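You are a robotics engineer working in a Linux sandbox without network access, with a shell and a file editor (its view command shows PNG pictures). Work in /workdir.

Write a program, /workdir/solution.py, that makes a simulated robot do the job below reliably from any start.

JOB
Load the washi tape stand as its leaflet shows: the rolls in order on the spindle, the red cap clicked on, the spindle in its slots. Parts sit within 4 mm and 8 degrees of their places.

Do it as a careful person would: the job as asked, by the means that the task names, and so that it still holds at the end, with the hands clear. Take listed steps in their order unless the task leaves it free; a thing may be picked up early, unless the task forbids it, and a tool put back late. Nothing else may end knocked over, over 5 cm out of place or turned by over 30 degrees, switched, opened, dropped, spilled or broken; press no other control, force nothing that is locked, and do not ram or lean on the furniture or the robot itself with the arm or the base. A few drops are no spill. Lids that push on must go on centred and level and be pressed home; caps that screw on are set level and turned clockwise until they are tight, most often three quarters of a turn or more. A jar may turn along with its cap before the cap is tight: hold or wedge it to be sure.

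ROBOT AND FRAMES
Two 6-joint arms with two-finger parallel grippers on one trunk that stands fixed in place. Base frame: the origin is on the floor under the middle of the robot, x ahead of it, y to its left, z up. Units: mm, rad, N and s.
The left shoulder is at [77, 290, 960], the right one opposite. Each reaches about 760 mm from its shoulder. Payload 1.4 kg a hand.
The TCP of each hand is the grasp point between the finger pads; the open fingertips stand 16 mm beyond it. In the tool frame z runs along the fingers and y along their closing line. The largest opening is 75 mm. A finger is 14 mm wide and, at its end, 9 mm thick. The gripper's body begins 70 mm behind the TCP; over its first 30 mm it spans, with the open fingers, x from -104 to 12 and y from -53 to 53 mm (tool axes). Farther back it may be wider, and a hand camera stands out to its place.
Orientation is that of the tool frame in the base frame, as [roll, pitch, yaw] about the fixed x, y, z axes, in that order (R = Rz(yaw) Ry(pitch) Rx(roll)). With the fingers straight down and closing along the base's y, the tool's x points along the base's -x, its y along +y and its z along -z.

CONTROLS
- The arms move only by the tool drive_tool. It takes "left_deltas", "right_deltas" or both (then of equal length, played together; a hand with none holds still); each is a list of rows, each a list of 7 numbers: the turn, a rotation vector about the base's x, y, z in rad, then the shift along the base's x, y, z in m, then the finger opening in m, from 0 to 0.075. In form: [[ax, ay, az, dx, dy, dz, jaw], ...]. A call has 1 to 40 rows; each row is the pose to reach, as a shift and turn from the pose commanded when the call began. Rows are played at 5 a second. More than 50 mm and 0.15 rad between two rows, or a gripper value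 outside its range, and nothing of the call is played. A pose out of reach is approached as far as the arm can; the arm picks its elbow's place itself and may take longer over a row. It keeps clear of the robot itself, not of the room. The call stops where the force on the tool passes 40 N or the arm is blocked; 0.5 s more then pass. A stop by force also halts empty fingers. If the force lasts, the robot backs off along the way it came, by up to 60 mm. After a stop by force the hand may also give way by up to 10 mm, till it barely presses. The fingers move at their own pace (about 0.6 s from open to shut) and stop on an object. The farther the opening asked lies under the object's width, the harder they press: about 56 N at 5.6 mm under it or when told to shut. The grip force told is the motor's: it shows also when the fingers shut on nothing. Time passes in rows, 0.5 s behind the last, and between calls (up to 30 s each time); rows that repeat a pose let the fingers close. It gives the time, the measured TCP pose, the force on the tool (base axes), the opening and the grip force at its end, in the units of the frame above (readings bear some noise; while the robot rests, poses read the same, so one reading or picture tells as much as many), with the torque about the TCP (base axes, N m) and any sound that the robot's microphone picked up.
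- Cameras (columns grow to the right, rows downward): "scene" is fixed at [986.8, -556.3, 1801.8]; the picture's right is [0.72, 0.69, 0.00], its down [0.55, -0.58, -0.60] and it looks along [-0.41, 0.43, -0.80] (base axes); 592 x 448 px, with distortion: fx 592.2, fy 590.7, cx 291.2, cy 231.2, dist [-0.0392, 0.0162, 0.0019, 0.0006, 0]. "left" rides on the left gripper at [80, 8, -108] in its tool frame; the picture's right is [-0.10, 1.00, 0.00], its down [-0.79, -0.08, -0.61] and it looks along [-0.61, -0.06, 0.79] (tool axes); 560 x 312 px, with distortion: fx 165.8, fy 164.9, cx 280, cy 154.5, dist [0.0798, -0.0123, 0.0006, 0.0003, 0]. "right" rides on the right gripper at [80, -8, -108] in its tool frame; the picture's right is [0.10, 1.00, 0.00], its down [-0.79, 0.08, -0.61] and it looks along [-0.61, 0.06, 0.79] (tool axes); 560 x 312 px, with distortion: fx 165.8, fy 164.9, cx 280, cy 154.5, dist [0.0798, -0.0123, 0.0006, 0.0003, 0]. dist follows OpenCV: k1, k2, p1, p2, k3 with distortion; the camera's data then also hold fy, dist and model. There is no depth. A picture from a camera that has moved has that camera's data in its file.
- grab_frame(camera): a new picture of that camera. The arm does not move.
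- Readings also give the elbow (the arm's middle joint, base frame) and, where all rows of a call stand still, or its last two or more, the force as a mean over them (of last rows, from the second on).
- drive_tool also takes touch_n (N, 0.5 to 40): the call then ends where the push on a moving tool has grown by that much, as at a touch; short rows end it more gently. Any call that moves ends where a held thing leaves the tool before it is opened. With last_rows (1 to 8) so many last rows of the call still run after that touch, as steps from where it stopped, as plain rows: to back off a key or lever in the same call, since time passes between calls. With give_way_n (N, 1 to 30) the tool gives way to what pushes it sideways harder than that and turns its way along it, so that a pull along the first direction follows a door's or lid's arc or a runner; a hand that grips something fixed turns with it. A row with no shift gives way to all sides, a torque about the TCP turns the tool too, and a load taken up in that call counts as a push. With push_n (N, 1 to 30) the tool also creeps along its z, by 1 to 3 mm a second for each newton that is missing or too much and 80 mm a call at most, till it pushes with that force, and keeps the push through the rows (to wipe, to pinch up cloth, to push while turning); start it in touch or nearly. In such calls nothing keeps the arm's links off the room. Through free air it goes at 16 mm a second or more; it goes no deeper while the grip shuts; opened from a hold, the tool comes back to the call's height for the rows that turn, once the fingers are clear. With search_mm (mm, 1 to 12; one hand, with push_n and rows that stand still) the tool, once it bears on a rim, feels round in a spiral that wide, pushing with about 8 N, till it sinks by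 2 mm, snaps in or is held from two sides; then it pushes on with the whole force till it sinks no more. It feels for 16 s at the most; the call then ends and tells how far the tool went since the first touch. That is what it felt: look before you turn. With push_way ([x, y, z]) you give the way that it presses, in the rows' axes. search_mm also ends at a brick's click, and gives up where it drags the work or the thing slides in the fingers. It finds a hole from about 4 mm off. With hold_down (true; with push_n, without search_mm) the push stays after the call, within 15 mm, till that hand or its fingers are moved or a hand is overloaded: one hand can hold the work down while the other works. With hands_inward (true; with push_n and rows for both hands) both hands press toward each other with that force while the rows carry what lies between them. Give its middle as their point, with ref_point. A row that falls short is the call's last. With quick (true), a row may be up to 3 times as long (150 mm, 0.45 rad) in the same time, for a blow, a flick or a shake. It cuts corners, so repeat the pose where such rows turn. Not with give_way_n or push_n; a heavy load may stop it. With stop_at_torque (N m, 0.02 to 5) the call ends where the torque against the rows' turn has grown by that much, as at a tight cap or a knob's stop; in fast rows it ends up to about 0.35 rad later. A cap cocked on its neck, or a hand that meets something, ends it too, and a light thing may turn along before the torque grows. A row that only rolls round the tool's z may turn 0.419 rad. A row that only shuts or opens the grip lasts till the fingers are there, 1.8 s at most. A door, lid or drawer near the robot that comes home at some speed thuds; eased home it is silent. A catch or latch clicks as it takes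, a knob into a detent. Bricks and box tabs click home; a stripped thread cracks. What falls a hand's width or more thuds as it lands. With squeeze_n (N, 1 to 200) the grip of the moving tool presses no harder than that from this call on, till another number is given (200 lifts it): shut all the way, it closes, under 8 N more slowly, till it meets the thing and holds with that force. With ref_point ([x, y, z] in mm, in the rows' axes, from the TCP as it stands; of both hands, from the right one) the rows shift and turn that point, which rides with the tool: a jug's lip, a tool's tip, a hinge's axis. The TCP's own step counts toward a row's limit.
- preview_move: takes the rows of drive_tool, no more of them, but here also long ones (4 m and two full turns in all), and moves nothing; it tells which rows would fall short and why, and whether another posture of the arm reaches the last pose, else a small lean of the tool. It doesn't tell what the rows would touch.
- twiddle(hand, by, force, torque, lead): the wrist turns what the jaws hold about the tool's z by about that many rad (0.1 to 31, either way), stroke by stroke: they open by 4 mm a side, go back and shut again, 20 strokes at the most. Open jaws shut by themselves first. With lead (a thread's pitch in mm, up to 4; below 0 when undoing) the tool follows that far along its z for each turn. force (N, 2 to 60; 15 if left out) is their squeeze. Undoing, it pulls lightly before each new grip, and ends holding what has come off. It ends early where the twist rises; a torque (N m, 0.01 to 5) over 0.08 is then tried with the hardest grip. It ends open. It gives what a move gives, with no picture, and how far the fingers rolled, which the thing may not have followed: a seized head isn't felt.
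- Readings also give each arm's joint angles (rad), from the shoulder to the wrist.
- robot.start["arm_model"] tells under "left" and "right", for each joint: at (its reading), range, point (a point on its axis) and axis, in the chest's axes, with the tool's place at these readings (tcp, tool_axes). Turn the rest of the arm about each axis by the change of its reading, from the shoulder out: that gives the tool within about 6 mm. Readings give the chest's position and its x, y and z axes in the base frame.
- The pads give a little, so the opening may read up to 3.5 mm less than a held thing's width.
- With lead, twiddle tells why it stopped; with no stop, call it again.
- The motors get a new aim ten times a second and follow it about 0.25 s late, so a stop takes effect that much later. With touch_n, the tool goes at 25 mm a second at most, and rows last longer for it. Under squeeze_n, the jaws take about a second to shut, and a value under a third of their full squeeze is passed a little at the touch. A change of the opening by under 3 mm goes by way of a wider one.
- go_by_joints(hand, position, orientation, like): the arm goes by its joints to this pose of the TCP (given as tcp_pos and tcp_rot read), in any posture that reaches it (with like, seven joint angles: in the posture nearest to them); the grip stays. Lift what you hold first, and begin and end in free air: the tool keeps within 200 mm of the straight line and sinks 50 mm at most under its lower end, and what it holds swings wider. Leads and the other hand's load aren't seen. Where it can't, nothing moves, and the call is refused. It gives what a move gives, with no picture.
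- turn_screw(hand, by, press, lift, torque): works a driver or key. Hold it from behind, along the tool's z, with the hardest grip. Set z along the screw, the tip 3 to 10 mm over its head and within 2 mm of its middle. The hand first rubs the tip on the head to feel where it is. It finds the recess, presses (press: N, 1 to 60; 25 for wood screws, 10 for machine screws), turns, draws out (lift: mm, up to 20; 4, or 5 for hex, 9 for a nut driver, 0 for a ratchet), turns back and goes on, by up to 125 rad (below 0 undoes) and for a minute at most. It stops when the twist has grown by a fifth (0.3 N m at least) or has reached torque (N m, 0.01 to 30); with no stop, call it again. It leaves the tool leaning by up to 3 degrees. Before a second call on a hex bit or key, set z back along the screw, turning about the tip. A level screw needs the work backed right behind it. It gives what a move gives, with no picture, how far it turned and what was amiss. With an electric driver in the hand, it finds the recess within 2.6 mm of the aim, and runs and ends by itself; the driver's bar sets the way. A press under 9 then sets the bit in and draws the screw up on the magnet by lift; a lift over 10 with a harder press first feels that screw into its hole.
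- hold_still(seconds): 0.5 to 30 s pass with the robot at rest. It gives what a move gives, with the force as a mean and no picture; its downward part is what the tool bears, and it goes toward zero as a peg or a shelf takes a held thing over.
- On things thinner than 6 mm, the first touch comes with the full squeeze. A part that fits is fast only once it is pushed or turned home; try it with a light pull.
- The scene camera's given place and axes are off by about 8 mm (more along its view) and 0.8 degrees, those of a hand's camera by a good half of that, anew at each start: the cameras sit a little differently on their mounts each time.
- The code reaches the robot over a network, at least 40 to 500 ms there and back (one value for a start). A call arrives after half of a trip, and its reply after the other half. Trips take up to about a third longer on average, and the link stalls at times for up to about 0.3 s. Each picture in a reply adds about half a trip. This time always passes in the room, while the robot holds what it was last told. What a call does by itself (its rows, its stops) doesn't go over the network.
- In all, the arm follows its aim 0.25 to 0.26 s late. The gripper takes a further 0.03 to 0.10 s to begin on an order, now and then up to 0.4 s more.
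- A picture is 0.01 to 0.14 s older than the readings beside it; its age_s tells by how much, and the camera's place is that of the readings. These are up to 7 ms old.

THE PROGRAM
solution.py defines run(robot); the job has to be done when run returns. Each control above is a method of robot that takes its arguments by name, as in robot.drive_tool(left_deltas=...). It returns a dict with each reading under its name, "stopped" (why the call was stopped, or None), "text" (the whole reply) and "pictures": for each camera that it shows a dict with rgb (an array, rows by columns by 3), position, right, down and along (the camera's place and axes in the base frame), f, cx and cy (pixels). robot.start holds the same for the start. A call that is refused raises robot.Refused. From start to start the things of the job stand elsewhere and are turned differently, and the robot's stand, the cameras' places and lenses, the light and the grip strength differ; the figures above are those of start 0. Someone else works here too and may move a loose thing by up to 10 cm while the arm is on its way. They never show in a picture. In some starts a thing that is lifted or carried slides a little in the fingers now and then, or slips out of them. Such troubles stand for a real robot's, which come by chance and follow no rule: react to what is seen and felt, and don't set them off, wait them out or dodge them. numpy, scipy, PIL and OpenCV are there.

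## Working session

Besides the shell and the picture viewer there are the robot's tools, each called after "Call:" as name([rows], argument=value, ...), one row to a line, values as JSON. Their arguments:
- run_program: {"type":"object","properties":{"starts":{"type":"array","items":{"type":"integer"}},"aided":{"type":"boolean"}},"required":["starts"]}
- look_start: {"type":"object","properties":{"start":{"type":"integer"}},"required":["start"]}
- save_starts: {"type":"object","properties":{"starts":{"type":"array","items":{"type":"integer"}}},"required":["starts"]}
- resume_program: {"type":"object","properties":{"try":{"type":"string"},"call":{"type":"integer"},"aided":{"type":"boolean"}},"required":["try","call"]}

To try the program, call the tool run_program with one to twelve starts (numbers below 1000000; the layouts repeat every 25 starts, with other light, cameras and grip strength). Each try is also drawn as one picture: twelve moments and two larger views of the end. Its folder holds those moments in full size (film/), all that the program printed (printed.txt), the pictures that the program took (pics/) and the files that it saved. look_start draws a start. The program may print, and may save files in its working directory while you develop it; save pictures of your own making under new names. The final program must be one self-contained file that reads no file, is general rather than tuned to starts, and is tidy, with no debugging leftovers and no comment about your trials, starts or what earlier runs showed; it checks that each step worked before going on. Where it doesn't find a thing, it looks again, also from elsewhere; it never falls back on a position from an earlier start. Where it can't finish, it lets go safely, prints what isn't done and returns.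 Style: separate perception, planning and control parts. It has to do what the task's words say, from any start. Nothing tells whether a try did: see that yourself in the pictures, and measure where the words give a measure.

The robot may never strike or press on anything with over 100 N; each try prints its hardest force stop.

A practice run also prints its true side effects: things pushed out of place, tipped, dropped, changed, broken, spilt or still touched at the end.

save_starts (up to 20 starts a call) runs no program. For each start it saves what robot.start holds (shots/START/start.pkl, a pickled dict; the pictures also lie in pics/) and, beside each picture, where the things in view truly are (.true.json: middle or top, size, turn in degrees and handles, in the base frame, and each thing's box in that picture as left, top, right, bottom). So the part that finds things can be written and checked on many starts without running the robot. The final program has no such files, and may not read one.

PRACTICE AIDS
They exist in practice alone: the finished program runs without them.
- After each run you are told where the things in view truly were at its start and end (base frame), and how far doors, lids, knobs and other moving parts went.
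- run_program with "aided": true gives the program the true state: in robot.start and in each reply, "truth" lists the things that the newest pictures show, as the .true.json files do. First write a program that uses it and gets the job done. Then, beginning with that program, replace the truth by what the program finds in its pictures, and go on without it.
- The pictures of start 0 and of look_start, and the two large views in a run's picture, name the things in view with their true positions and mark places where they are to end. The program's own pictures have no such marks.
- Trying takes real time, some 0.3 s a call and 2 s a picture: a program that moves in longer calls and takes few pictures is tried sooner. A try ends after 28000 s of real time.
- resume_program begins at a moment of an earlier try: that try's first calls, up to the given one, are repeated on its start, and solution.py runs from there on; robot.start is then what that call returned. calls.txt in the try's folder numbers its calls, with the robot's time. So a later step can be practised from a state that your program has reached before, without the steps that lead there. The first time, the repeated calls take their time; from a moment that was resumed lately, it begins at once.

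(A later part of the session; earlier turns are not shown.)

```bash
cd /workdir; cat src/40_planning.py
```

```text
# ======================================================================================
# Planning
# ======================================================================================

DOWN = np.diag([-1.0, 1.0, -1.0])
PAD = np.array([1.0, 0.0, 10.0])
SPINS = rigid(rotation=turns(UP, np.arange(0, 360, 10) * DEG))
HOVER = 40.0


class Grip:
    """A way to hold a round part across its axis.

    tilt leans the fingers off that axis, with the camera toward the part's foot. The pads
    hold it at this height, where it is this wide."""

    def __init__(self, tilt, height, width, cost=0.0):
        rotation = turn(-tilt * DEG * Y) @ DOWN
        self.tool = rigid(height * UP - rotation @ PAD, rotation)
        self.tilt, self.width, self.cost = tilt, width, cost
        self.opening = min(FULL_OPENING, width + 24)


def low_grip(tilt, floor, width):
    """The grip whose fingertips end at this height on the part."""
    sine, cosine = np.sin(tilt * DEG), np.cos(tilt * DEG)
    height = floor + (16 - PAD[2]) * cosine + 7 * abs(sine) - PAD[0] * sine
    return Grip(tilt, height, width, ((tilt - 15) / 30) ** 2)


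def grips_for(name, loaded=False):
    """The grips worth trying on a part, or on the spindle with everything on it."""
    if loaded:
        bands = [("teal", 0.5, 0.3), ("teal", 0.72, 0.0), ("blue", 0.45, 1.0)]
        return [Grip(tilt, seat_height(roll) + share * ROLL_HEIGHT[roll], 2 * ROLL_RADIUS[roll], cost)
                for roll, share, cost in bands
                for tilt in (-90, -60, -52, -46, -40, -35, 20, 35, 50, 56, 62, 90)]
    if name == "spindle":
        return [Grip(tilt, height, 2 * JOURNAL_RADIUS) for height in (55, 78)
                for tilt in (-55, -45, -35, 10, 25, 40, 50, 60)]
    floor, width = (CAP_FLANGE + 2.5, 2 * JOURNAL_RADIUS) if name == "cap" else (
        max(3.0, ROLL_HEIGHT[name] - 17), 2 * ROLL_RADIUS[name])
    return [low_grip(tilt, floor, width) for tilt in (5, 12, 20, 28, 35, 41, 46, 50, 53)]


def shortfall(gap, least, ample):
    """A cost that is zero for an ample gap, grows as it narrows, and is infinite below the least."""
    return np.where(gap < least, np.inf, 3 * np.clip((ample - gap) / (ample - least), 0, 1) ** 2)


class Choice:
    """A hand, a grip and the tool's poses for moving a part, and what that costs."""

    def __init__(self, cost=np.inf, hand=None, grip=None, pick=None):
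        self.cost, self.hand, self.grip, self.pick = cost, hand, grip, pick


class Planner:
    """Chooses postures and ways that the arms can reach without touching what they shouldn't."""

    def __init__(self, tracker, ground):
        self.tracker, self.ground, self.chains = tracker, ground, tracker.chains
        self.failures = {hand: [] for hand in HANDS}
        self.finger_skins = {side: np.vstack([Convex(c).skin(8) for c in finger_bulk(side, 0)[:2]])
                             for side in (-1, 1)}
        self.carriage_skins = {side: Convex(finger_bulk(side, 0)[2]).skin(11) for side in (-1, 1)}
        self.body_skins = {}
        for hand in HANDS:
            housing = carry(tracker.given_mounts[hand], CAMERA_HOUSING)
            self.body_skins[hand] = np.vstack([Convex(PALM).skin(10), Convex(WRIST).skin(20),
                                               Convex(CAMERA_ROD).skin(14), Convex(housing).skin(12)])
        self.part_skins = {name: np.vstack([solid.skin(10) for solid, _ in shape.pieces])
                           for name, shape in SHAPES.items()}

    # ---- clearances

    def obstacles(self, leave_out=()):
        """The parts that no hand holds, as (shape, pose) pairs."""
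        return [(SHAPES[name], self.tracker.pose(name)) for name in self.tracker.parts()
                if name not in leave_out and self.tracker.holder(name) is None]

    @staticmethod
    def gaps(points, obstacles):
        """For each set of points in a stack, its least distance from the obstacles, up to 60."""
        gaps = np.full(points.shape[:-1], 60.0)
        for shape, pose in obstacles:
            near = np.sum((points - carry(pose, shape.middle)) ** 2, axis=-1) < (shape.radius + 30) ** 2
            if near.any():
                gaps[near] = np.minimum(gaps[near], shape.distance(carry(inverse(pose), points[near])))
        return gaps.min(axis=-1)

    def skeleton(self, hand, joints):
        """Points along the middle of the arm, from the elbow to the fingertips and the camera."""
        tool, points, _ = self.chains[hand].layout(joints)
        ends = carry(tool, [(-44, 0, -167), (-44, 0, -70), (0, 0, 0), (80, 0, -108)])
        links = [points[..., i, :] * share + points[..., i + 1, :] * (1 - share)
                 for i in (1, 2) for share in (0, 0.25, 0.5, 0.75)]
        return np.concatenate([np.stack(links, axis=-2), ends], axis=-2)

    def clearances(self, hand, joints, opening, finger_obstacles, body_obstacles):
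        """For a stack of postures: the gap round the fingers, that round the rest of the hand,
        and how deep the arm may be in foreign things."""
        tools = self.chains[hand].tool(joints)
        fingers, carriages = (np.vstack([skins[side] + side * opening / 2 * Y for side in (-1, 1)])
                              for skins in (self.finger_skins, self.carriage_skins))
        fingers = carry(tools, fingers)
        body = carry(tools, np.vstack([self.body_skins[hand], carriages]))
        finger_gap = np.minimum(self.gaps(fingers, finger_obstacles),
                                fingers[..., 2].min(axis=-1) - TABLE_Z + 4)
        body_gap = np.minimum(self.gaps(body, body_obstacles), body[..., 2].min(axis=-1) - TABLE_Z)
        skeleton = self.skeleton(hand, joints)
        hull = np.concatenate([fingers[:, ::5], body[:, ::3], skeleton[:, :9] - LINK_RADIUS * UP], axis=1)
        return finger_gap, body_gap, self.ground.intrusion(hull).max(axis=-1)

    def room_from_robot(self, hand, joints):
        """How far the hand stays outside the zones that the robot guards round its trunk, its
        own shoulder and the other arm when that is parked."""
        skeleton = self.skeleton(hand, joints - self.tracker.errors[hand])
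        camera, shoulder = skeleton[:, -1], self.chains[hand].points[1]
        trunk = np.maximum(skeleton[:, 8:, 0] - 195, skeleton[:, 8:, 2] - shoulder[2] + 40).min(axis=1)
        own = np.maximum(np.linalg.norm((camera - self.chains[hand].base)[:, :2], axis=1) - 115,
                         camera[:, 2] - shoulder[2] - 70)
        other = other_hand(hand)
        parked = self.skeleton(other, self.chains[other].solve(self.parking(other))[0])
        apart = np.linalg.norm(skeleton[:, :, None] - parked, axis=-1).min(axis=(1, 2)) - 150
        return np.minimum.reduce([trunk, own, apart / 3])

    # ---- postures

    def reach(self, hand, tools, seed=None):
        """The postures for a stack of tool poses, and a cost for how awkward they are."""
        chain = self.chains[hand]
        joints, reached = chain.solve(tools, seed, margin=0.02)
        read = joints - self.tracker.errors[hand]
        room = np.minimum(read - chain.low, chain.high - read)
        cost = (shortfall(room, 0.06, np.array([0.3, 0.3, 0.7, 0.25, 0.3, 0.25])).sum(axis=-1) / 2
                + 0.25 * ((joints[..., 4] - np.pi / 2) ** 2 + joints[..., 5] ** 2))
        return joints, np.where(reached, cost, np.inf)

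    def rate(self, hand, tools, opening, finger_obstacles, body_obstacles, rise=HOVER):
        """What it costs to bring the tool down onto each of these poses from so far above."""
        shape, tools = tools.shape[:-2], tools.reshape(-1, 4, 4)
        costs = np.full(len(tools), np.inf)
        lowest = carry(tools, np.vstack([PALM, [(80, 0, -108)]]))[..., 2].min(axis=-1)
        wrists = carry(tools, (-44, 0, -167)) - self.chains[hand].points[1]
        index = np.flatnonzero((lowest > TABLE_Z) & (np.linalg.norm(wrists, axis=-1) < 640))
        if len(index):
            joints, cost = self.reach(hand, tools[index])
            cost = (cost + self.reach(hand, shifted(tools[index], rise * UP), joints)[1]) / 2
            index, joints, cost = (a[np.isfinite(cost)] for a in (index, joints, cost))
        if len(index):
            fingers, body, intrusion = self.clearances(hand, joints, opening,
                                                       finger_obstacles, body_obstacles)
            costs[index] = (cost + shortfall(fingers, 0.5, 8) + shortfall(body, 4, 18)
                            + shortfall(self.room_from_robot(hand, joints), 0, 25)
                            + 1.5 * (intrusion > 0) + intrusion / 8)
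        for failed in self.failures[hand]:
            near = np.linalg.norm(carry(tools, PALM[[0, -1]]) - carry(failed, PALM[[0, -1]]), axis=-1)
            costs += 2.5 * np.clip(1.5 - near.max(axis=-1) / 50, 0, 1)
        return costs.reshape(shape)

    def rate_at(self, hand, name, poses, grips, rise=HOVER, opening=None):
        """The tool poses [part pose, grip, spin] that hold a part at these poses, and their costs."""
        riders = self.tracker.riders(name)
        tools = (np.array(poses)[:, None, None] @ SPINS[None, None]
                 @ np.array([grip.tool for grip in grips])[None, :, None])
        others = self.obstacles(riders)
        costs = []
        for pose, pose_tools in zip(poses, tools):
            own = [(SHAPES[rider], pose @ self.tracker.pose(rider, name)) for rider in riders]
            costs.append(self.rate(hand, pose_tools, opening or max(grip.opening for grip in grips),
                                   others, others + own, rise))
        return tools, np.array(costs)

    def transfer(self, name, grips, goals, rise=HOVER, start=None, hands=HANDS):
        """The best way for one hand to take a part from where it is to one of the goal poses."""
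        best = Choice()
        for hand in hands:
            tools, picks = self.rate_at(hand, name, [self.tracker.pose(name) if start is None else start],
                                        grips)
            usable = np.flatnonzero(np.isfinite(picks[0].min(axis=1)))
            if not len(usable):
                continue
            release = max(grip.width for grip in grips) + 12
            places = self.rate_at(hand, name, goals, [grips[i] for i in usable], rise, release)[1]
            for index, place in zip(usable, places.min(axis=(0, 2))):
                cost = grips[index].cost + picks[0, index].min() + place
                if cost < best.cost:
                    best = Choice(cost, hand, grips[index], tools[0, index, picks[0, index].argmin()])
        return best

    def placing(self, hand, name, goals, rise):
        """The best tool pose and goal for setting down a part that the hand holds."""
        grip = Grip(0, 0, self.tracker.openings[hand])
        grip.tool = self.tracker.pose(hand, name)
        costs = 0
        for opening in (grip.width, grip.width + 12):
            tools, cost = self.rate_at(hand, name, goals, [grip], rise, opening)
            costs = costs + cost / 2
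        index = np.unravel_index(costs.argmin(), costs.shape)
        return costs[index], tools[index], goals[index[0]]

    def parking(self, hand):
        """A tool pose high up near the arm's shoulder, with the camera toward the work."""
        base = self.chains[hand].base
        inward = -np.sign(base[1]) * 35 * DEG
        return rigid((base[0] + 180, 1.05 * base[1], TABLE_Z + 285),
                     turn(inward * UP) @ turn(-8 * DEG * Y) @ DOWN)

    # ---- ways

    def way(self, hand, goal, opening):
        """Postures that lead from where the arm is to a tool pose, over what stands between."""
        chain, start = self.chains[hand], self.tracker.true_joints(hand)
        end, reached = chain.solve(goal, margin=0.02)
        if not reached:
            return None
        obstacles, options = self.obstacles(), []
        load = [carry(self.tracker.pose(name, hand), self.part_skins[name])
                for name in self.tracker.parts() if self.tracker.holder(name) == hand]
        ends = chain.tool(np.array([start, end]))
        for height in (0, 70, 110, 150, 190, 240, 300):
            rises = np.maximum(0, TABLE_Z + height - ends[:, 2, 3])
            over = chain.solve(shifted(ends, rises[:, None] * UP), np.array([start, end]), 0.08)[0]
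            corners = [start] + [q for q, rise in zip(over, rises) if rise > 0] + [end]
            path = np.vstack([np.linspace(a, b, 2 + int(np.abs(a - b).max() / 0.04))
                              for a, b in zip(corners, corners[1:])])
            fingers, body, intrusion = self.clearances(hand, path, opening, obstacles, obstacles)
            gaps = np.minimum(fingers, body)
            if load:
                points = carry(chain.tool(path), np.vstack(load))
                gaps = np.minimum.reduce([gaps, self.gaps(points, obstacles),
                                          points[..., 2].min(axis=-1) - TABLE_Z])
                intrusion = np.maximum(intrusion, self.ground.intrusion(points - 15 * UP).max(axis=-1))
            tools = chain.tool(path)[:, :3, 3]
            wanted = np.minimum.reduce([np.full(len(path), 22.0)] + [
                gaps[i] + 0.4 * np.linalg.norm(tools - tools[i], axis=1) - 2 for i in (0, -1)])
            room = self.room_from_robot(hand, path)
            fault = (np.maximum(0, wanted - gaps).max()
                     + np.maximum(0, min(10, room[0], room[-1]) - room).max() / 2
                     + np.maximum(0, intrusion - max(intrusion[0], intrusion[-1])).max() / 5)
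            options.append((fault + height / 200, np.array(corners)))
            if fault == 0:
                break
        return min(options, key=lambda option: option[0])[1]


def slot_poses(stand):
    """The two ways round that the spindle can lie in the stand."""
    lying = rigid((-LOADED_LENGTH / 2, 0, SLOT_CENTRE - SLOT_RADIUS + JOURNAL_RADIUS), turn(np.pi / 2 * Y))
    return [stand @ rigid(rotation=turn(heading * UP)) @ lying for heading in (0, np.pi)]


def aligned(tool, part, goal):
    """The tool's pose after the least move that lays a held part's axis onto the goal's."""
    rotation = swing(part[:3, 2], goal[:3, 2])
    return rigid(goal[:3, 3] + rotation @ (tool[:3, 3] - part[:3, 3]), rotation @ tool[:3, :3])
```

```bash
cd /workdir; cat src/50_control.py src/60_job.py dev/wrap.py build.sh dev/runlog.py dev/lib.py dev/truth.py dev/t_plan.py
```

```text
# ======================================================================================
# Control
# ======================================================================================

class Setback(Exception):
    """A step did not go as planned."""


class Arm:
    """Moves one arm. Its joints are soft and stick, so each aim leads its goal by the lag
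    that friction and load cause, and that lag is learnt as the arm moves."""

    STIFFNESS = np.array([80, 80, 80, 10, 10, 10]) * 1000.0
    FRICTION = np.array([0.007, 0.022, 0.019, 0.019, 0.013, 0.012])
    RUN_UP = np.array([0.016, 0.025, 0.025, 0.025, 0.025, 0.025])

    def __init__(self, robot, hand, tracker):
        self.robot, self.hand, self.tracker, self.chain = robot, hand, tracker, tracker.chains[hand]
        self.command = pose_from_reading(robot.start, hand)
        self.command_known = True
        self.jaw = FULL_OPENING
        self.friction, self.sag = self.FRICTION.copy(), np.zeros(6)
        self.weight = 0.0
        self.reply = robot.start

    @property
    def joints(self):
        return self.tracker.joints[self.hand]

    @property
    def opening(self):
        return self.tracker.openings[self.hand]

    def tool(self):
        return self.tracker.pose(self.hand)

    def _note(self, reply):
        self.reply = reply
        for hand in HANDS:
            self.tracker.arm_moved(hand, pose_from_reading(reply, hand), reply[hand + "_gripper_width"])

    def _send(self, poses, **options):
        """Play tool poses as rows."""
        for first in range(0, len(poses), 40):
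            part = poses[first:first + 40]
            rows = np.column_stack([rotvec_of(part[:, :3, :3] @ self.command[:3, :3].T),
                                    (part[:, :3, 3] - self.command[:3, 3]) / 1000,
                                    np.full(len(part), self.jaw / 1000)])
            reply = self.robot.drive_tool(**{self.hand + "_deltas": rows.tolist()}, **options)
            self._note(reply)
            self.command = part[-1]
            fell_short = [key for key in reply if "out of reach" in key]
            if reply["stopped"] or fell_short:
                self.command, self.command_known = pose_from_reading(reply, self.hand), False
                raise Setback(f"the {self.hand} arm stopped: {reply['stopped'] or fell_short[0]}")

    def _play(self, aims, **options):
        """Play joint aims, split where they lie too far apart for one row."""
        aims = np.clip(aims, self.chain.low + 0.005, self.chain.high - 0.005)
        poses, last = [], self.command
        for pose in self.chain.tool(aims):
            twist = twist_between(last, pose)
            count = int(max(np.linalg.norm(twist[:3]) / 48, np.linalg.norm(twist[3:]) / 0.145)) + 1
            poses += [nudge(last, twist * (i + 1) / count) for i in range(count)]
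            last = pose
        self._send(np.array(poses), **options)

    def _bearing(self, path, push=0.0):
        """The aims that hold these postures against the load's weight and push down so hard."""
        lever = self.chain.tool_and_jacobian(path)[1][..., 2, :]
        return path + self.sag + lever * (self.weight - push) / self.STIFFNESS

    def _follow(self, path):
        """Run through postures (as read) and come to rest on the last."""
        steps = np.diff(np.vstack([self.joints, path]), axis=0)
        way = path[-1] - self.joints
        moving = np.abs(steps).sum(axis=0) > 0.003
        aims = self._bearing(path)
        led = aims + np.sign(steps) * moving * self.friction
        self._play(np.vstack([led, led[-1], aims[-1]]))
        return way

    def _learn(self, goal, directions):
        miss = np.clip(goal - self.joints, -0.02, 0.02)
        self.sag = np.clip(self.sag + 0.35 * miss * np.abs(directions), -0.04, 0.04)
        self.friction = np.clip(self.friction + 0.3 * miss * directions,
                                0.3 * self.FRICTION, 2.5 * self.FRICTION)

    def _posture_for(self, tool):
        joints, reached = self.chain.solve(tool, self.tracker.true_joints(self.hand))
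        if not np.all(reached):
            raise Setback(f"the {self.hand} arm can't reach there")
        return joints - self.tracker.errors[self.hand]

    def travel(self, corners):
        """Go through free air by way of these true postures, easing in and out of each leg."""
        path = []
        corners = corners - self.tracker.errors[self.hand]
        for a, b in zip(corners, corners[1:]):
            twist = twist_between(*self.chain.tool(np.array([a, b])))
            count = 2 + int(max(np.linalg.norm(twist[:3]) / 26, np.abs(b - a).max() / 0.09))
            shares = np.arange(1, count + 1) / count
            path.append(a + np.outer((shares + (1 - np.cos(np.pi * shares)) / 2) / 2, b - a))
        self._follow(np.vstack(path))

    def glide(self, tool, step=6.0):
        """Take the tool straight to a pose, so many mm a row."""
        start = self.tool()
        twist = twist_between(start, tool)
        count = 1 + int(max(np.linalg.norm(twist[:3]), 150 * np.linalg.norm(twist[3:])) / step)
        self._follow(self._posture_for(np.array([nudge(start, twist * (i + 1) / count)
                                                 for i in range(count)])))

    def settle(self, tool, tolerance=0.8):
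        """Come to rest on a pose exactly, with a run-up in the way that the joints will go on down."""
        goal = self._posture_for(tool)
        onward = np.linalg.solve(self.chain.tool_and_jacobian(goal)[1], np.r_[-UP, 0, 0, 0])
        directions = np.where(onward < -1e-4, -1, 1)
        for _ in range(3):
            leads = [-self.friction - self.RUN_UP] * 2 + [
                self.friction - share * self.RUN_UP for share in (1, 0.5, 0, 0)] + [0]
            self._play(np.array([self._bearing(goal) + directions * lead for lead in leads]))
            self._learn(goal, directions)
            if np.linalg.norm(self.tool()[:3, 3] - tool[:3, 3]) < tolerance:
                break

    def press(self, tool, force):
        """Push straight down with this force where the tool is to be at this pose."""
        goal = self._posture_for(tool)
        self._play(np.array([self._bearing(goal, share * force) for share in (0.7, 0.8, 0.9, 1, 1)]))

    def anchor(self):
        """After a stop the commanded pose is uncertain: give it anew, in free air."""
        if not self.command_known:
            pose = self.chain.tool(self.joints)
            try:
                self._note(self.robot.go_by_joints(
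                    hand=self.hand, position=pose[:3, 3].tolist(),
                    orientation=Rotation.from_matrix(pose[:3, :3]).as_euler("xyz").tolist()))
            except self.robot.Refused:
                return
            self.command, self.command_known = pose, True

    def set_jaw(self, opening):
        self.jaw = float(np.clip(opening, 0, FULL_OPENING))
        self._send(np.array([self.command] * 2))


# ======================================================================================
# The job
# ======================================================================================

class Job:
    MOST_SETBACKS = 8

    def __init__(self, robot):
        chains = {hand: Chain(robot.start, hand) for hand in HANDS}
        self.senses = Senses(robot, chains)
        self.tracker, self.look = self.senses.tracker, self.senses.look
        self.planner = Planner(self.tracker, self.senses.ground)
        self.arms = {hand: Arm(robot, hand, self.tracker) for hand in HANDS}

    def run(self):
        for attempt in range(self.MOST_SETBACKS):
            try:
                if attempt:
                    self.recover()
                return self.work()
            except Setback as setback:
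                print("Setback:", setback)

    def work(self):
        for name in (*LEAFLET_ORDER, "cap"):
            if self.tracker.parent.get(name) != "spindle":
                self.thread(name)
        self.lay_in()

    def recover(self):
        for hand, arm in self.arms.items():
            held = [name for name in self.tracker.parts() if self.tracker.parent[name] == hand]
            if held and arm.opening < 10:
                self.tracker.forget(held.pop())
            if not held and arm.jaw == 0:
                arm.set_jaw(60)
            if arm.tool()[2, 3] < TABLE_Z + 150:
                arm.glide(shifted(arm.tool(), (TABLE_Z + 150 - arm.tool()[2, 3]) * UP), 12)
            arm.anchor()
        self.senses.survey()
        if len(self.tracker.parts()) < len(SHAPES):
            for hand in HANDS:
                self.park(hand)
            self.senses.survey()
        if len(self.tracker.parts()) < len(SHAPES):
            raise Setback("something is missing")

    def go(self, hand, tool):
        arm = self.arms[hand]
        way = self.planner.way(hand, tool, max(arm.opening, arm.jaw))
        if way is None:
            raise Setback("no way")
        arm.travel(way)

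    def park(self, hand):
        tool = self.planner.parking(hand)
        if np.linalg.norm(self.arms[hand].tool()[:3, 3] - tool[:3, 3]) > 40:
            self.go(hand, tool)

    def expect(self, sources, *names):
        seen = self.look(*sources)
        for name in names:
            if not seen.intersection([name] if name != "spindle" else self.tracker.riders(name)):
                raise Setback(f"the {name} is not where it should be")

    def pick(self, name, choice):
        hand, grip, tracker = choice.hand, choice.grip, self.tracker
        arm = self.arms[hand]
        self.park(other_hand(hand))
        planned = tracker.pose(name)
        top = max(carry(tracker.pose(n), SHAPES[n].corners)[:, 2].max() for n in tracker.riders(name))
        rise = max(25, top + 28 - choice.pick[2, 3])
        arm.jaw = grip.opening
        self.go(hand, shifted(choice.pick, (rise + 15) * UP))
        self.expect([hand], name)
        tool = aligned(choice.pick, planned, tracker.pose(name))
        arm.settle(shifted(tool, rise * UP), 1.5)
        self.expect([hand], name)
        arm.glide(aligned(choice.pick, planned, tracker.pose(name)))
        self.expect([hand], name)
        arm.set_jaw(0)
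        if not -4.5 < arm.opening - grip.width < 2.5:
            raise Setback(f"missed {name}")
        held = tracker.pose(name, hand)
        axis = unit(held[:3, 2] * (1, 0, 1))
        held = rigid(held[:3, 3] * (1, 0, 1), swing(held[:3, 2], axis) @ held[:3, :3])
        tracker.put(name, hand, held, spread(2, 2))
        arm.glide(shifted(arm.tool(), 25 * UP), 8)
        self.expect([hand], name)

    def line_up(self, hand, name, base, goal, height, tolerance):
        arm, tracker = self.arms[hand], self.tracker
        tracker.loosen(name, spread(2, 2))
        for turn_ in range(5):
            self.expect([hand] + ["scene"] * (turn_ == 0), name, base)
            tool = aligned(arm.tool(), tracker.pose(name), shifted(tracker.pose(base) @ goal, height * UP))
            if turn_ and np.linalg.norm((tool[:3, 3] - arm.tool()[:3, 3])[:2]) < tolerance:
                return shifted(tool, -height * UP)
            arm.settle(tool)
        raise Setback("can't line up")

    def thread(self, name):
        tracker, planner = self.tracker, self.planner
        seat = seat_height(name)
        drops = (0,) if name == "cap" else (2,) if seat > 30 else (2, 10, 18)
        goals = lambda: [tracker.pose("spindle") @ rigid((seat + drop) * UP) for drop in drops]
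        rise = max(HOVER, PEG_TOP + 15 - seat)
        if tracker.holder(name) is None:
            choice = planner.transfer(name, grips_for(name), goals(), rise)
            if choice.hand is None:
                raise Setback("no plan")
            self.pick(name, choice)
        hand = tracker.holder(name)
        arm = self.arms[hand]
        _, tool, goal = planner.placing(hand, name, goals(), rise)
        goal = inverse(tracker.pose("spindle")) @ goal
        self.go(hand, shifted(tool, (PEG_TOP + 22 - goal[2, 3]) * UP))
        tool = self.line_up(hand, name, "spindle", goal, PEG_TOP + 4 - goal[2, 3], 1.0 if name == "cap" else 1.5)
        if name == "cap":
            arm.glide(shifted(tool, 4 * UP), 3)
            self.look(hand)
            for force in (3, 6, 10, 14, 18, 23, 28, 34):
                arm.press(tool, force)
                self.look(hand)
                if "click" in arm.reply["text"]:
                    break
            arm._play(np.array([arm._bearing(arm._posture_for(tool))] * 3))
        else:
            arm.glide(shifted(tool, (BARREL_TOP - 10 - goal[2, 3]) * UP), 4)
            self.expect([hand], name, "spindle")
            arm.glide(tool)
        arm.set_jaw(arm.opening + 15)
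        tracker.put(name, "spindle", rigid(seat * UP), spread((1, 1, 0.5), 0.7))
        tracker.loosen("spindle", spread_on_table(tracker.pose("spindle"), 2, 0))
        arm.glide(shifted(arm.tool(), (PEG_TOP + 25 - seat) * UP), 12)
        self.expect([hand], name)

    def lay_in(self):
        tracker, planner = self.tracker, self.planner
        if tracker.holder("spindle") is None:
            choice = planner.transfer("spindle", grips_for("spindle", True), slot_poses(tracker.pose("stand")))
            if choice.hand is None:
                raise Setback("no plan")
            self.pick("spindle", choice)
        hand = tracker.holder("spindle")
        arm = self.arms[hand]
        arm.weight = 1.0
        _, tool, goal = planner.placing(hand, "spindle", slot_poses(tracker.pose("stand")), HOVER)
        goal = inverse(tracker.pose("stand")) @ goal
        self.go(hand, shifted(tool, 60 * UP))
        tool = self.line_up(hand, "spindle", "stand", goal, 42, 1.5)
        arm.glide(shifted(tool, 2 * UP), 4)
        self.look(hand)
        arm.weight = 0.0
        arm.set_jaw(arm.opening + 15)
        tracker.put("spindle", "stand", goal, spread(2, 2))
        arm.glide(shifted(arm.tool(), 60 * UP), 10)
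        self.look(hand)
        self.park(hand)
        self.look("scene")


def run(robot):
    Job(robot).run()


# ---- DEV WRAPPER (not part of the final program)
import pickle as _pk, time as _tm, traceback as _tb
np.set_printoptions(suppress=True, linewidth=200, precision=1)
_SH={'tape stand':'stand','tape spindle':'spindle','yellow washi tape roll':'yellow','teal washi tape roll':'teal','pink washi tape roll':'pink','blue washi tape roll':'blue','spindle cap':'cap'}
_LOG=[]; _TR=[]; _G={}
def _t(*a): _TR.append(f"[{len(_LOG)-1}] "+' '.join(str(x) for x in a))
def _pack(o):
    o=dict(o); o['pictures']={c:{**p,'rgb':cv2.imencode('.png',np.asarray(p['rgb']))[1]} for c,p in (o.get('pictures') or {}).items()}; return o
class _Robot:
    def __init__(s,r): s.r=r; s.start=r.start; s.Refused=r.Refused; _LOG.append(('start',{},_pack(r.start)))
    def __getattr__(s,n):
        def f(**k):
            o=getattr(s.r,n)(**k); _LOG.append((n,k,_pack(o))); _G['last']=o
            odd={a:b for a,b in o.items() if not(a.startswith(('left_','right_','chest','left joints','right joints')) or a in('t','text','pictures','truth','stopped','taken'))}
            if odd or o.get('stopped'): _t('   ODD',n,o.get('stopped'),odd)
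            return o
        return f
def _wrap(cls,name,before=None,after=None):
    if not hasattr(cls,name): return
    f=getattr(cls,name)
    def g(self,*a,**k):
        if before: before(self,*a,**k)
        r=f(self,*a,**k)
        if after: after(self,r,*a,**k)
        return r
    setattr(cls,name,g)
def _miss(arm,tool):
    now=arm.tool(); return f"miss {now[:3,3]-tool[:3,3]} {np.degrees(rotvec_of(now[:3,:3]@tool[:3,:3].T))} F {arm.reply[arm.hand+'_force']}"
def _follow(v,seen,names):
    tr=v.tracker; s=' '.join(f"{n[:2]}{m.quality*100:.0f}"+('' if n in seen else f'!{m.in_view:.1f}') for n,m in v.matches.items() if m.in_view>.05)
    T={_SH[t['name']]:t for t in _G.get('last',{}).get('truth',[]) or [] if t['name'] in _SH}
    held=[n for n in tr.parts() if tr.parent[n] in HANDS]
    for n in held:
        b='stand' if n=='spindle' else 'spindle'
        if not tr.knows(b): continue
        mid=lambda k: carry(tr.pose(k),[0,0,SHAPES[k].middle[2]])
        s+=f" | {n}-{b} {mid(n)-mid(b)} sd {np.sqrt(np.diag(tr.doubt(n,b)))[:3]} tilt {np.degrees(angle_between(tr.pose(n)[:3,2],UP)):.1f}"
        if n in T and b in T: s+=f" TRUE {np.array(T[n]['centre'])-T[b]['centre']} tilt {T[n].get('tilt')}/{T[b].get('tilt')}"
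    _t('  look',v.camera[:5],s)
_wrap(View,'follow',after=_follow)
_wrap(Arm,'settle',after=lambda a,r,tool,*x,**k:_t('  settle',_miss(a,tool),'fr',(a.friction*1000).round(),'sag',(a.sag*1000).round()))
_wrap(Arm,'glide',after=lambda a,r,tool,*x,**k:_t('  glide',_miss(a,tool)))
_wrap(Arm,'press',after=lambda a,r,tool,f,*x,**k:_t('  press',f,_miss(a,tool),'M',a.reply[a.hand+'_moment']))
_wrap(Arm,'travel',after=lambda a,r,c:_t('  travel',a.hand,len(c),a.tool()[:3,3].round(),_miss(a,a.chain.tool(c[-1]))))
_wrap(Arm,'set_jaw',after=lambda a,r,o:_t('  jaw',round(o),a.opening,a.reply[a.hand+'_gripper_force']))
_wrap(Planner,'transfer',after=lambda p,c,n,*a,**k:_t('PLAN',n,f'{c.cost:.1f}',c.hand,c.grip and c.grip.tilt,p.tracker.pose(n)[:3,3].round()))
_wrap(Planner,'placing',after=lambda p,r,h,n,*a,**k:_t('PLACE',n,f'{r[0]:.1f}',r[2][:3,3].round()))
_wrap(Setback,'__init__',after=lambda s,r,*a:_t('SETBACK',*a))
_real_run=run
def run(robot):
    t0=_tm.time(); c0=_tm.process_time()
    try: _real_run(_Robot(robot))
    except Exception as e:
        _t(_tb.format_exc()); print('EXC',repr(e),_tb.format_exc()[-300:])
    finally:
        print('calls',len(_LOG),'pics',sum(n=='grab_frame' for n,_,_ in _LOG),'real %.0f cpu %.0f'%(_tm.time()-t0,_tm.process_time()-c0),'t',max(o.get('t',0) for _,_,o in _LOG))
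        open('trace.txt','w').write('\n'.join(_TR)+'\n'); _pk.dump(_LOG,open('log.pkl','wb'))
#!/bin/sh
# ./build.sh dev  -> with logging wrapper ; ./build.sh -> clean final program
cd /workdir && cat src/*.py > solution.py
[ "$1" = dev ] && cat dev/wrap.py >> solution.py
python3 -c "compile(open('solution.py').read(),'s','exec')" && wc -l solution.py
from lib import *
def load(run):
    L=pickle.load(open(glob.glob(f'/workdir/runs/{run}*/log.pkl')[0],'rb'))
    for n,k,o in L:
        for p in o['pictures'].values(): p['rgb']=cv2.imdecode(p['rgb'],1)
    return L
def moves(L):
    """yield (index, hand, q before, aims, q after)"""
    st=L[0][2]; ch={h:Chain(st,h) for h in HANDS}; cmd={h:pose_from_reading(st,h) for h in HANDS}; q={h:ch[h].rest for h in HANDS}
    for i,(n,k,o) in enumerate(L):
        if n!='drive_tool': continue
        for h in HANDS:
            if h+'_deltas' not in k: continue
            r=np.array(k[h+'_deltas']); P=rigid(cmd[h][:3,3]+r[:,3:6]*1000,Rotation.from_rotvec(r[:,:3]).as_matrix()@cmd[h][:3,:3]); cmd[h]=P[-1]
            aims=ch[h].solve(P)[0]; after=ch[h].solve(pose_from_reading(o,h),aims[-1])[0]
            yield i,h,q[h],aims,after,o; q[h]=after
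import os
os.environ['OMP_NUM_THREADS']=os.environ['OPENBLAS_NUM_THREADS']='1'
import glob,pickle,sys,time
for _f in sorted(glob.glob('/workdir/src/*.py')): exec(compile(open(_f).read(),_f,'exec'))
from truth import truth,start,SH
np.set_printoptions(suppress=True,linewidth=170,precision=2)
import json, pickle, numpy as np
SH={'tape stand':'stand','tape spindle':'spindle','yellow washi tape roll':'yellow','teal washi tape roll':'teal','pink washi tape roll':'pink','blue washi tape roll':'blue','spindle cap':'cap','tape stand leaflet':'leaflet'}
def truth(s):
    T={}
    for c in ['scene','left','right']:
        for t in json.load(open(f'/workdir/shots/{s}/pics/000_{c}.true.json'))['things']: T[SH.get(t['name'],t['name'])]=t
    return T
def start(s): return pickle.load(open(f'/workdir/shots/{s}/start.pkl','rb'))
from lib import *
import os
class R: pass
def senses(s):
    f=f'/tmp/senses{s}.pkl'
    if not os.path.exists(f):
        r=R(); r.start=st=start(s); S=Senses(r,{h:Chain(st,h) for h in HANDS}); pickle.dump((S.tracker,S.ground),open(f,'wb'))
    return pickle.load(open(f,'rb'))
if __name__=='__main__':
  for s in map(int,sys.argv[1:]):
    tr,g=senses(s); t0=time.time(); P=Planner(tr,g); o=''
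    for n in LEAFLET_ORDER+('cap',):
        h=seat_height(n); goals=[shifted(tr.pose('spindle'),(h+d)*UP) for d in ((2,) if h>30 else (2,12,22))]
        c=P.transfer(n,grips_for(n),goals,rise=max(HOVER,PEG_TOP+15-h))
        o+=f" {n[:2]} {c.cost:4.1f}"+(f"{c.hand[0]}{c.grip.tilt:2d}" if c.hand else '   ')
        tr.put(n,'spindle',rigid(h*UP),spread(1,1))
    c=P.transfer('spindle',grips_for('spindle',True),slot_poses(tr.pose('stand')))
    o+=f" | {c.cost:4.1f}"+(f" {c.hand[0]} {c.grip.tilt} h{carry(c.grip.tool,PAD)[2]:.0f}" if c.hand else '')
    print(s,o,'%.1fs'%(time.time()-t0),flush=True)
```

```bash
cd /workdir; cut -c1-260 runs/011_start16/trace.txt | tail -75
```

```text
[85]   look left  st85 sp67 ye60 te79 pi96 bl88 | blue-spindle [-2.5 -1.6 82. ] sd [0.4 0.7 0.5] tilt 1.3 TRUE [-2. -2. 82.] tilt 0/0
[86]   look scene st90 sp46 ca96 ye40 te71 pi86 bl78 | blue-spindle [-2.4 -1.7 81.9] sd [0.3 0.6 0.4] tilt 1.2 TRUE [-1. -2. 83.] tilt 0/0
[88]   settle miss [-0.6 -0.  -0.2] [-0.2  0.1  0. ] F [-0.2, 1.1, -0.4] fr [ 9. 21. 15. 21. 14. 14.] sag [ 2. -1. -4. -2.  2.  2.]
[89]   look left  st83 sp62 ye70 te85 pi95 bl87 | blue-spindle [-0.6 -0.3 67. ] sd [0.3 0.4 0.4] tilt 0.0 TRUE [ 0.  0. 68.] tilt 1/0
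[90]   glide miss [ 0.5 -1.   0.2] [0.  0.2 0.1] F [0.0, 0.9, -1.0]
[91]   look left  st78 sp11!0.1 ye73 te86 pi88 bl87 | blue-spindle [ 0.3 -1.1 41.1] sd [0.3 0.4 0.4] tilt 0.3 TRUE [ 1. -1. 41.] tilt 1/0
[92]   glide miss [-0.  -0.6  0.8] [0.1 0.3 0. ] F [-0.3, 0.4, 0.7]
[93]   jaw 63 63.3 0.0
[94]   glide miss [ 1.3 -1.1 -0.3] [-0.2 -0.2 -0.1] F [-0.9, 0.2, 0.0]
[95]   look left  st85 sp43 ye59 te83 pi91 bl92
[95] PLAN cap 0.0 left 12 [281.  83. 730.]
[96]   travel left 3 [280.  85. 794.] miss [0.3 0.8 0.6] [ 0.2 -0.  -0. ] F [-0.5, 1.5, 0.0]
[97]   look left  st77 sp50!0.1 ca94 ye78 te88 pi82 bl80
[98]   settle miss [ 0.1  0.2 -0.5] [-0.  -0.   0.1] F [0.5, 1.1, 0.0] fr [ 9. 21. 15. 20. 14. 13.] sag [ 3. -1. -5. -1.  2.  2.]
[99]   look left  st75 sp65!0.1 ca98 ye87 te90 pi84 bl77
[100]   glide miss [-0.6 -1.4 -0.3] [-0.2 -0.  -0.3] F [-0.4, 0.8, 0.0]
[101]   look left  st71 sp50!0.1 ca92 ye76 te90 pi78 bl60
[102]   jaw 0 27.0 51.3
[103]   glide miss [ 0.6 -0.1  0.4] [ 0.1  0.1 -0. ] F [1.9, -1.1, -1.1]
[104]   look left  st71 sp68!0.1 ca94 ye84 te87 pi83 bl79 | cap-spindle [-116.     1.7  -19.6] sd [ 0.6 13.4  1.1] tilt 2.2 TRUE [-117.    4.  -19.] tilt 1/0
[104] PLACE cap 0.3 [396.  81. 825.]
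[105]   travel left 3 [395.  82. 884.] miss [-0.9  0.2  1.6] [ 0.1 -0.1 -0.1] F [-1.4, 0.9, -0.1]
[106]   look left  st87 sp4!0.3 ca94 ye12!0.1 te60 pi36 bl87 | cap-spindle [-3.1 -2.4 87.7] sd [0.5 1.  1. ] tilt 0.1 TRUE [-3. -2. 88.] tilt 2/0
[107]   look scene st90 sp33!0.3 ca90 ye34!0.4 te71 pi49 bl84 | cap-spindle [-2.8 -2.8 87.1] sd [0.4 0.7 0.6] tilt 0.1 TRUE [-3. -2. 88.] tilt 2/0
[109]   settle miss [-0.1 -0.7  0.3] [ 0.  -0.2 -0.1] F [-1.4, 1.4, -0.5] fr [ 9. 20. 18. 20. 14. 13.] sag [ 2. -2. -1. -1.  1.  1.]
[110]   look left  st84 sp0!0.1 ca95 ye28!0.1 te79 pi73 bl87 | cap-spindle [-0.  -0.3 66.4] sd [0.3 0.5 0.6] tilt 0.4 TRUE [ 0.  1. 67.] tilt 3/0
[111]   glide miss [ 0.1 -1.1  0.7] [-0.1 -0.3  0.1] F [-1.1, -0.5, -0.1]
[112]   look left  st87 ca93 ye37!0.1 te81 pi78 bl77 | cap-spindle [ 0.1 -0.8 54.3] sd [0.3 0.5 0.6] tilt 0.4 TRUE [ 0.  0. 55.] tilt 3/0
[113]   press 3 miss [-0.5 -0.3  3.3] [-0.  -0.1 -0.1] F [-0.5, -0.1, 1.0] M [0.0, -0.02, 0.03]
[114]   look left  st85 ca93 ye36!0.1 te75 pi67 bl63 | cap-spindle [-0.4 -0.2 53.6] sd [0.3 0.5 0.5] tilt 0.3 TRUE [-1.  1. 53.] tilt 3/0
[115]   press 6 miss [-1.3  0.7  1.4] [0.3 0.1 0. ] F [-0.1, 0.5, 3.8] M [0.04, -0.01, -0.01]
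[116]   look left  st86 ca92 ye19!0.1 te65 pi12!0.3 bl39 | cap-spindle [-1.3  0.9 51.5] sd [0.3 0.5 0.5] tilt 0.3 TRUE [-1.  1. 52.] tilt 2/1
[117]   press 10 miss [-0.5  0.7  0.4] [ 0.3 -0.1 -0. ] F [0.1, -0.4, 8.1] M [0.06, 0.02, 0.01]
[118]   look left  st84 ca92 ye23!0.1 te56 pi31!0.3 bl50 | cap-spindle [-0.5  0.8 50.7] sd [0.3 0.4 0.5] tilt 0.4 TRUE [-1.  1. 51.] tilt 2/1
[119]    ODD drive_tool None {'heard': 'snap'}
[119]   press 14 miss [-0.8  0.9 -0.6] [ 0.5 -0.1  0.1] F [0.5, 0.1, 14.2] M [0.16, 0.04, 0.0]
[120]   look left  st84 ca91 ye22!0.1 te55 pi13!0.3 bl43 | cap-spindle [-0.7  1.1 49.7] sd [0.3 0.4 0.5] tilt 0.7 TRUE [ 0.  1. 50.] tilt 2/1
[121]   press 18 miss [-0.7  0.9 -0.9] [ 0.5 -0.1  0.1] F [0.8, -1.0, 16.0] M [0.13, 0.1, -0.02]
[122]   look left  st83 ca91 ye8!0.1 te37 pi9!0.3 bl34!0.7 | cap-spindle [-0.8  1.4 49.4] sd [0.3 0.4 0.5] tilt 0.8 TRUE [ 0.  2. 50.] tilt 2/1
[123]   press 23 miss [-0.6  1.6 -1.5] [ 0.7 -0.1  0.2] F [0.4, -1.4, 21.3] M [0.09, 0.02, 0.04]
[124]   look left  st82 ca91 ye0!0.1 te15!0.5 pi11!0.3 bl21!0.6 | cap-spindle [-0.7  2.1 48.8] sd [0.4 0.4 0.5] tilt 1.0 TRUE [ 0.  1. 50.] tilt 2/1
[125]   press 28 miss [-2.6  2.5 -4.8] [1.  0.3 0.1] F [-0.7, -0.3, 26.6] M [0.1, 0.05, 0.06]
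[126]   look left  st19!0.5 ca92 ye0!0.1 te2!0.6 pi0!0.3 bl23!0.6 | cap-spindle [-2.9  3.2 45.4] sd [0.6 0.5 0.5] tilt 1.3 TRUE [ 0.  1. 51.] tilt 1/1
[127]   press 34 miss [-3.9  3.1 -8.1] [1.4 0.7 0. ] F [0.7, -0.8, 30.8] M [0.08, -0.03, 0.04]
[128]   look left  st26!0.4 sp0!0.1 ca92 ye0!0.2 te0!0.6 pi0!0.3 bl14!0.7 | cap-spindle [-4.3  3.9 42.1] sd [0.7 0.6 0.6] tilt 1.8 TRUE [ 0.  1. 51.] tilt 1/1
[130]   jaw 42 42.0 0.0
[131]   glide miss [-0.8  1.2 -1.8] [0.2 0.2 0. ] F [0.1, -0.2, 0.5]
[132]   look left  st82 ca92 ye11!0.1 te84 pi81 bl69
[132] PLAN spindle 0.4 left -40 [395.  81. 730.]
[133]   travel left 4 [390.  75. 885.] miss [-2.5 -0.3  0. ] [-1.2  0.   1. ] F [-2.5, 3.7, -0.8]
[134]   look left  st84 ca90 bl41
[137]   settle miss [-0.6 -0.2  1.4] [-0.   0.  -0.1] F [0.5, 0.1, 0.3] fr [ 7. 24. 13. 17. 17. 12.] sag [ 1.  2. -7.  2.  4.  0.]
[138]   look left  st85 ca86 bl43
[139]   glide miss [ 0.8 -2.5  0.1] [-0.6 -0.5  0.2] F [-1.0, 0.7, 0.4]
[140]   look left  st91 ca91 bl53
[141]   jaw 0 50.3 50.9
[142]   glide miss [-0.3  0.7 -6.4] [ 0.3  0.2 -0.1] F [1.6, -1.9, -1.8]
[143]   look left  st89 ca95 bl79 | spindle-stand [-204.2   44.6   41.4] sd [0.8 0.7 0.7] tilt 0.4 TRUE [-202.   45.   39.] tilt 1/0
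[143] PLACE spindle 0.1 [656.  34. 775.]
[144]   travel left 4 [596.  38. 841.] miss [-3.2  0.8 -1.7] [ 1.   0.6 -0.2] F [0.7, -0.7, -0.3]
[145]   look left  st83 ca94 bl33!0.5 | spindle-stand [-2.4 -2.2 72.7] sd [1.1 1.1 0.9] tilt 88.8 TRUE [-1. -1. 72.] tilt 89/0
[146]   look scene st88 sp61 ca40 ye78 te83 pi50!0.1 bl41 | spindle-stand [-1.8 -2.3 72.5] sd [0.9 0.6 0.4] tilt 88.8 TRUE [-1. -1. 72.] tilt 89/0
[149]   settle miss [ 1.1 -0.9  2. ] [-0.1 -0.4  0.1] F [0.7, -0.8, -1.1] fr [ 7. 25. 18. 24. 16. 12.] sag [ 0.  3. -1. -5.  3. -0.]
[150]   look left  st88 ca96 bl16!0.5 | spindle-stand [ 4.7  1.5 58.4] sd [0.9 0.6 0.4] tilt 89.7 TRUE [ 6.  3. 58.] tilt 90/0
[153]   settle miss [ 2.6 -0.1  0.8] [ 0.  -0.   0.2] F [1.1, -0.3, -1.4] fr [ 9. 23. 20. 24. 17. 13.] sag [ 2.  1.  1. -6.  5.  1.]
[154]   look left  st86 ca78 bl14!0.5 | spindle-stand [ 4.9 -0.3 56.6] sd [0.8 0.6 0.4] tilt 89.4 TRUE [ 6.  1. 56.] tilt 91/0
[157]   settle miss [-0.2  0.4 -0.2] [ 0.1 -0.  -0.1] F [0.7, 0.0, -2.3] fr [ 8. 25. 14. 20. 17. 13.] sag [ 2.  4. -6. -1.  4.  1.]
[158]   look left  st86 ca57 bl8!0.5 | spindle-stand [ 2.8  0.6 56.1] sd [0.8 0.6 0.4] tilt 89.5 TRUE [ 4.  2. 56.] tilt 91/0
[159]   glide miss [ 0.8 -0.5  2.4] [-0.   0.  -0.1] F [-1.7, 1.2, -0.3]
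[160]   look left  st72 ca56 bl18!0.2 | spindle-stand [ 3.4 -0.6 18.3] sd [0.9 0.6 0.4] tilt 89.5 TRUE [ 3.  1. 18.] tilt 91/0
[161]   jaw 65 65.5 0.0
[162]   glide miss [-2.4  0.8 -6.4] [ 0.3  0.5 -0.2] F [-1.0, 0.7, -0.7]
[163]   look left  st71 ca95 te66 pi52 bl67
[164]   travel left 2 [ 240.  316. 1018.] miss [-0.4  0.7  3.5] [ 0.2 -0.6  0.1] F [0.2, -0.5, 1.1]
[165]   look scene st72 sp36 ca49 ye72 te85 pi80 bl58
```

```bash
cd /workdir; for s in 3 7 12 24; do echo == $s; grep -n -E "press|ODD|SETBACK|PLAN cap|PLACE cap" runs/011_start$s/trace.txt | cut -c1-250 | head -24; done
```

```text
== 3
118:[96] PLAN cap 0.0 left 12 [323. 258. 730.]
128:[106] PLACE cap 0.1 [486. 187. 824.]
136:[116]   press 3 miss [-1.9  0.6  2. ] [-0.1  0.6  0.1] F [1.3, 0.0, 2.6] M [-0.04, 0.08, -0.01]
138:[118]   press 6 miss [-1.1  0.3  1. ] [-0.1  0.3  0.1] F [0.4, 0.9, 4.0] M [-0.03, 0.03, -0.03]
140:[120]   press 10 miss [-1.3 -0.1  0.2] [-0.1  0.4  0. ] F [-0.3, 0.6, 8.2] M [0.0, 0.04, -0.02]
142:[122]    ODD drive_tool None {'heard': 'snap'}
143:[122]   press 14 miss [-1.  -0.1 -1.9] [-0.1  0.4 -0.1] F [-0.9, 1.4, 11.2] M [-0.07, 0.01, -0.06]
145:[124]   press 18 miss [-1.6 -0.2 -2.7] [-0.3  0.5 -0. ] F [-1.3, 0.4, 15.0] M [-0.06, -0.04, 0.0]
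147:[126]   press 23 miss [-2.3  0.1 -4.1] [-0.3  0.8  0. ] F [1.4, -1.3, 20.6] M [-0.06, 0.0, -0.03]
149:[128]   press 28 miss [-4.3 -0.  -6.3] [-0.1  1.3  0. ] F [-0.2, 0.7, 24.9] M [-0.08, 0.03, 0.0]
151:[130]   press 34 miss [ -6.9   0.6 -11.6] [-0.   2.2 -0. ] F [2.0, 0.8, 29.5] M [-0.03, -0.03, 0.02]
== 7
94:[76] SETBACK the spindle is not where it should be
105:[85] SETBACK the spindle is not where it should be
144:[123] PLAN cap 0.2 left 12 [377.  83. 730.]
149:[127] SETBACK the cap is not where it should be
157:[131] PLAN cap 6.8 right 53 [433.  62. 730.]
168:[143] PLACE cap 0.0 [458. 122. 824.]
178:[155]   press 3 miss [ 2.8  3.5 11. ] [ 1.  -0.9 -0. ] F [1.3, 1.4, 3.2] M [-0.13, 0.03, -0.01]
180:[157]   press 6 miss [2.1 3.4 9.7] [ 0.9 -0.8  0.2] F [0.2, 0.1, 7.0] M [-0.02, 0.0, 0.04]
182:[159]   press 10 miss [1.  3.1 8.1] [ 0.7 -0.6  0.3] F [0.4, 1.2, 9.4] M [0.02, 0.02, -0.02]
184:[161]    ODD drive_tool stopped in row 5 (right hand): the arm was blocked; the commanded pose is now the measured one {'stops so far': 1, 'stopped in row 5 (right hand)': 'the arm was blocked; the commanded pose is now the measured one'}
185:[161] SETBACK the right arm stopped: stopped in row 5 (right hand): the arm was blocked; the commanded pose is now the measured one
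186:[162]    ODD drive_tool None {'stops so far': 1}
188:[163]    ODD go_by_joints None {'stops so far': 1}
192:[166] PLACE cap 0.0 [458. 121. 824.]
193:[167]    ODD drive_tool None {'stops so far': 1}
197:[170]    ODD drive_tool None {'stops so far': 1}
198:[171]    ODD drive_tool None {'stops so far': 1}
199:[172]    ODD drive_tool None {'stops so far': 1}
202:[174]    ODD drive_tool None {'stops so far': 1}
205:[176]    ODD drive_tool None {'stops so far': 1}
206:[176]   press 3 miss [-2.4 -1.9  2.6] [-0.4  0.5 -0.1] F [0.4, -0.5, 2.4] M [0.03, -0.08, 0.02]
208:[178]    ODD drive_tool None {'stops so far': 1}
209:[178]   press 6 miss [-1.9 -2.5  2.5] [-0.4  0.6 -0.3] F [-0.7, -0.8, 4.8] M [0.04, -0.02, 0.02]
211:[180]    ODD drive_tool None {'stops so far': 1}
== 12
117:[101] PLAN cap 0.0 right 12 [ 439. -133.  730.]
128:[113] PLACE cap 0.1 [364.  81. 825.]
136:[123]   press 3 miss [-0.2 -0.3  0.5] [-0.2  0.1  0. ] F [1.1, 1.6, 4.3] M [-0.05, 0.02, 0.03]
138:[125]   press 6 miss [ 0.2 -0.6  0.2] [-0.2  0.1  0. ] F [-1.1, -0.8, 4.8] M [-0.03, -0.05, 0.01]
140:[127]   press 10 miss [ 0.3 -0.5 -0.5] [-0.2  0.1  0. ] F [-0.9, -0.4, 8.2] M [-0.01, -0.02, 0.02]
142:[129]    ODD drive_tool None {'heard': 'snap'}
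143:[129]   press 14 miss [ 0.6 -2.1 -1.3] [-0.6 -0.  -0.2] F [-0.6, -0.5, 13.2] M [-0.11, -0.02, 0.0]
145:[131]   press 18 miss [ 0.6 -2.4 -1.3] [-0.7 -0.1 -0.2] F [1.0, 0.2, 17.5] M [-0.13, -0.02, -0.01]
147:[133]   press 23 miss [-0.2 -1.8 -2.4] [-0.8 -0.1 -0. ] F [-0.9, -0.5, 22.1] M [-0.13, -0.03, 0.02]
149:[135]   press 28 miss [-0.6 -4.  -4.6] [-1.3  0.2 -0.1] F [-0.6, 0.9, 26.6] M [-0.15, 0.0, 0.02]
151:[137]    ODD drive_tool stopped in row 5 (right hand): the arm was blocked; the commanded pose is now the measured one {'stops so far': 1, 'stopped in row 5 (right hand)': 'the arm was blocked; the commanded pose is now the measured one'}
152:[137] SETBACK the right arm stopped: stopped in row 5 (right hand): the arm was blocked; the commanded pose is now the measured one
153:[138]    ODD drive_tool None {'stops so far': 1}
155:[139]    ODD go_by_joints None {'stops so far': 1}
159:[143]    ODD drive_tool None {'stops so far': 1}
167:[146] SETBACK something is missing
174:[152] SETBACK something is missing
181:[158] SETBACK something is missing
188:[164] SETBACK something is missing
195:[170] SETBACK something is missing
202:[176] SETBACK something is missing
209:[182] SETBACK something is missing
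== 24
119:[98] PLAN cap 0.4 right 35 [629. -86. 730.]
130:[110] PLACE cap 0.1 [466. -17. 825.]
138:[120]   press 3 miss [-1.4 -1.3  2. ] [-0.3  0.2  0.1] F [0.7, -0.4, 2.6] M [0.0, 0.04, 0.02]
140:[122]   press 6 miss [-1.  -0.8  1.3] [-0.3  0.2  0.1] F [0.8, 0.1, 4.4] M [0.0, -0.04, 0.02]
142:[124]   press 10 miss [-0.6 -1.2  0.2] [-0.3  0.2  0.1] F [-1.1, -1.7, 8.6] M [0.03, -0.05, 0.0]
144:[126]    ODD drive_tool None {'heard': 'snap'}
145:[126]   press 14 miss [-1.5 -1.3 -1.6] [-0.4  0.4  0. ] F [0.5, -0.2, 12.7] M [0.0, -0.09, -0.01]
147:[128]   press 18 miss [-2.5 -1.4 -3. ] [-0.6  0.6  0.1] F [-0.7, 0.5, 17.7] M [-0.01, -0.07, 0.02]
149:[130]   press 23 miss [-4.5 -3.1 -5.8] [-1.   1.   0.2] F [-0.3, 0.9, 20.9] M [0.03, -0.15, 0.04]
151:[132]    ODD drive_tool stopped in row 5 (right hand): the arm was blocked; the commanded pose is now the measured one {'stops so far': 1, 'stopped in row 5 (right hand)': 'the arm was blocked; the commanded pose is now the measured one'}
152:[132] SETBACK the right arm stopped: stopped in row 5 (right hand): the arm was blocked; the commanded pose is now the measured one
153:[133]    ODD drive_tool None {'stops so far': 1}
155:[134]    ODD go_by_joints None {'stops so far': 1}
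168:[138]    ODD drive_tool None {'stops so far': 1}
173:[141] SETBACK something is missing
180:[147] SETBACK something is missing
187:[153] SETBACK something is missing
194:[159] SETBACK something is missing
201:[165] SETBACK something is missing
208:[171] SETBACK something is missing
215:[177] SETBACK something is missing
```

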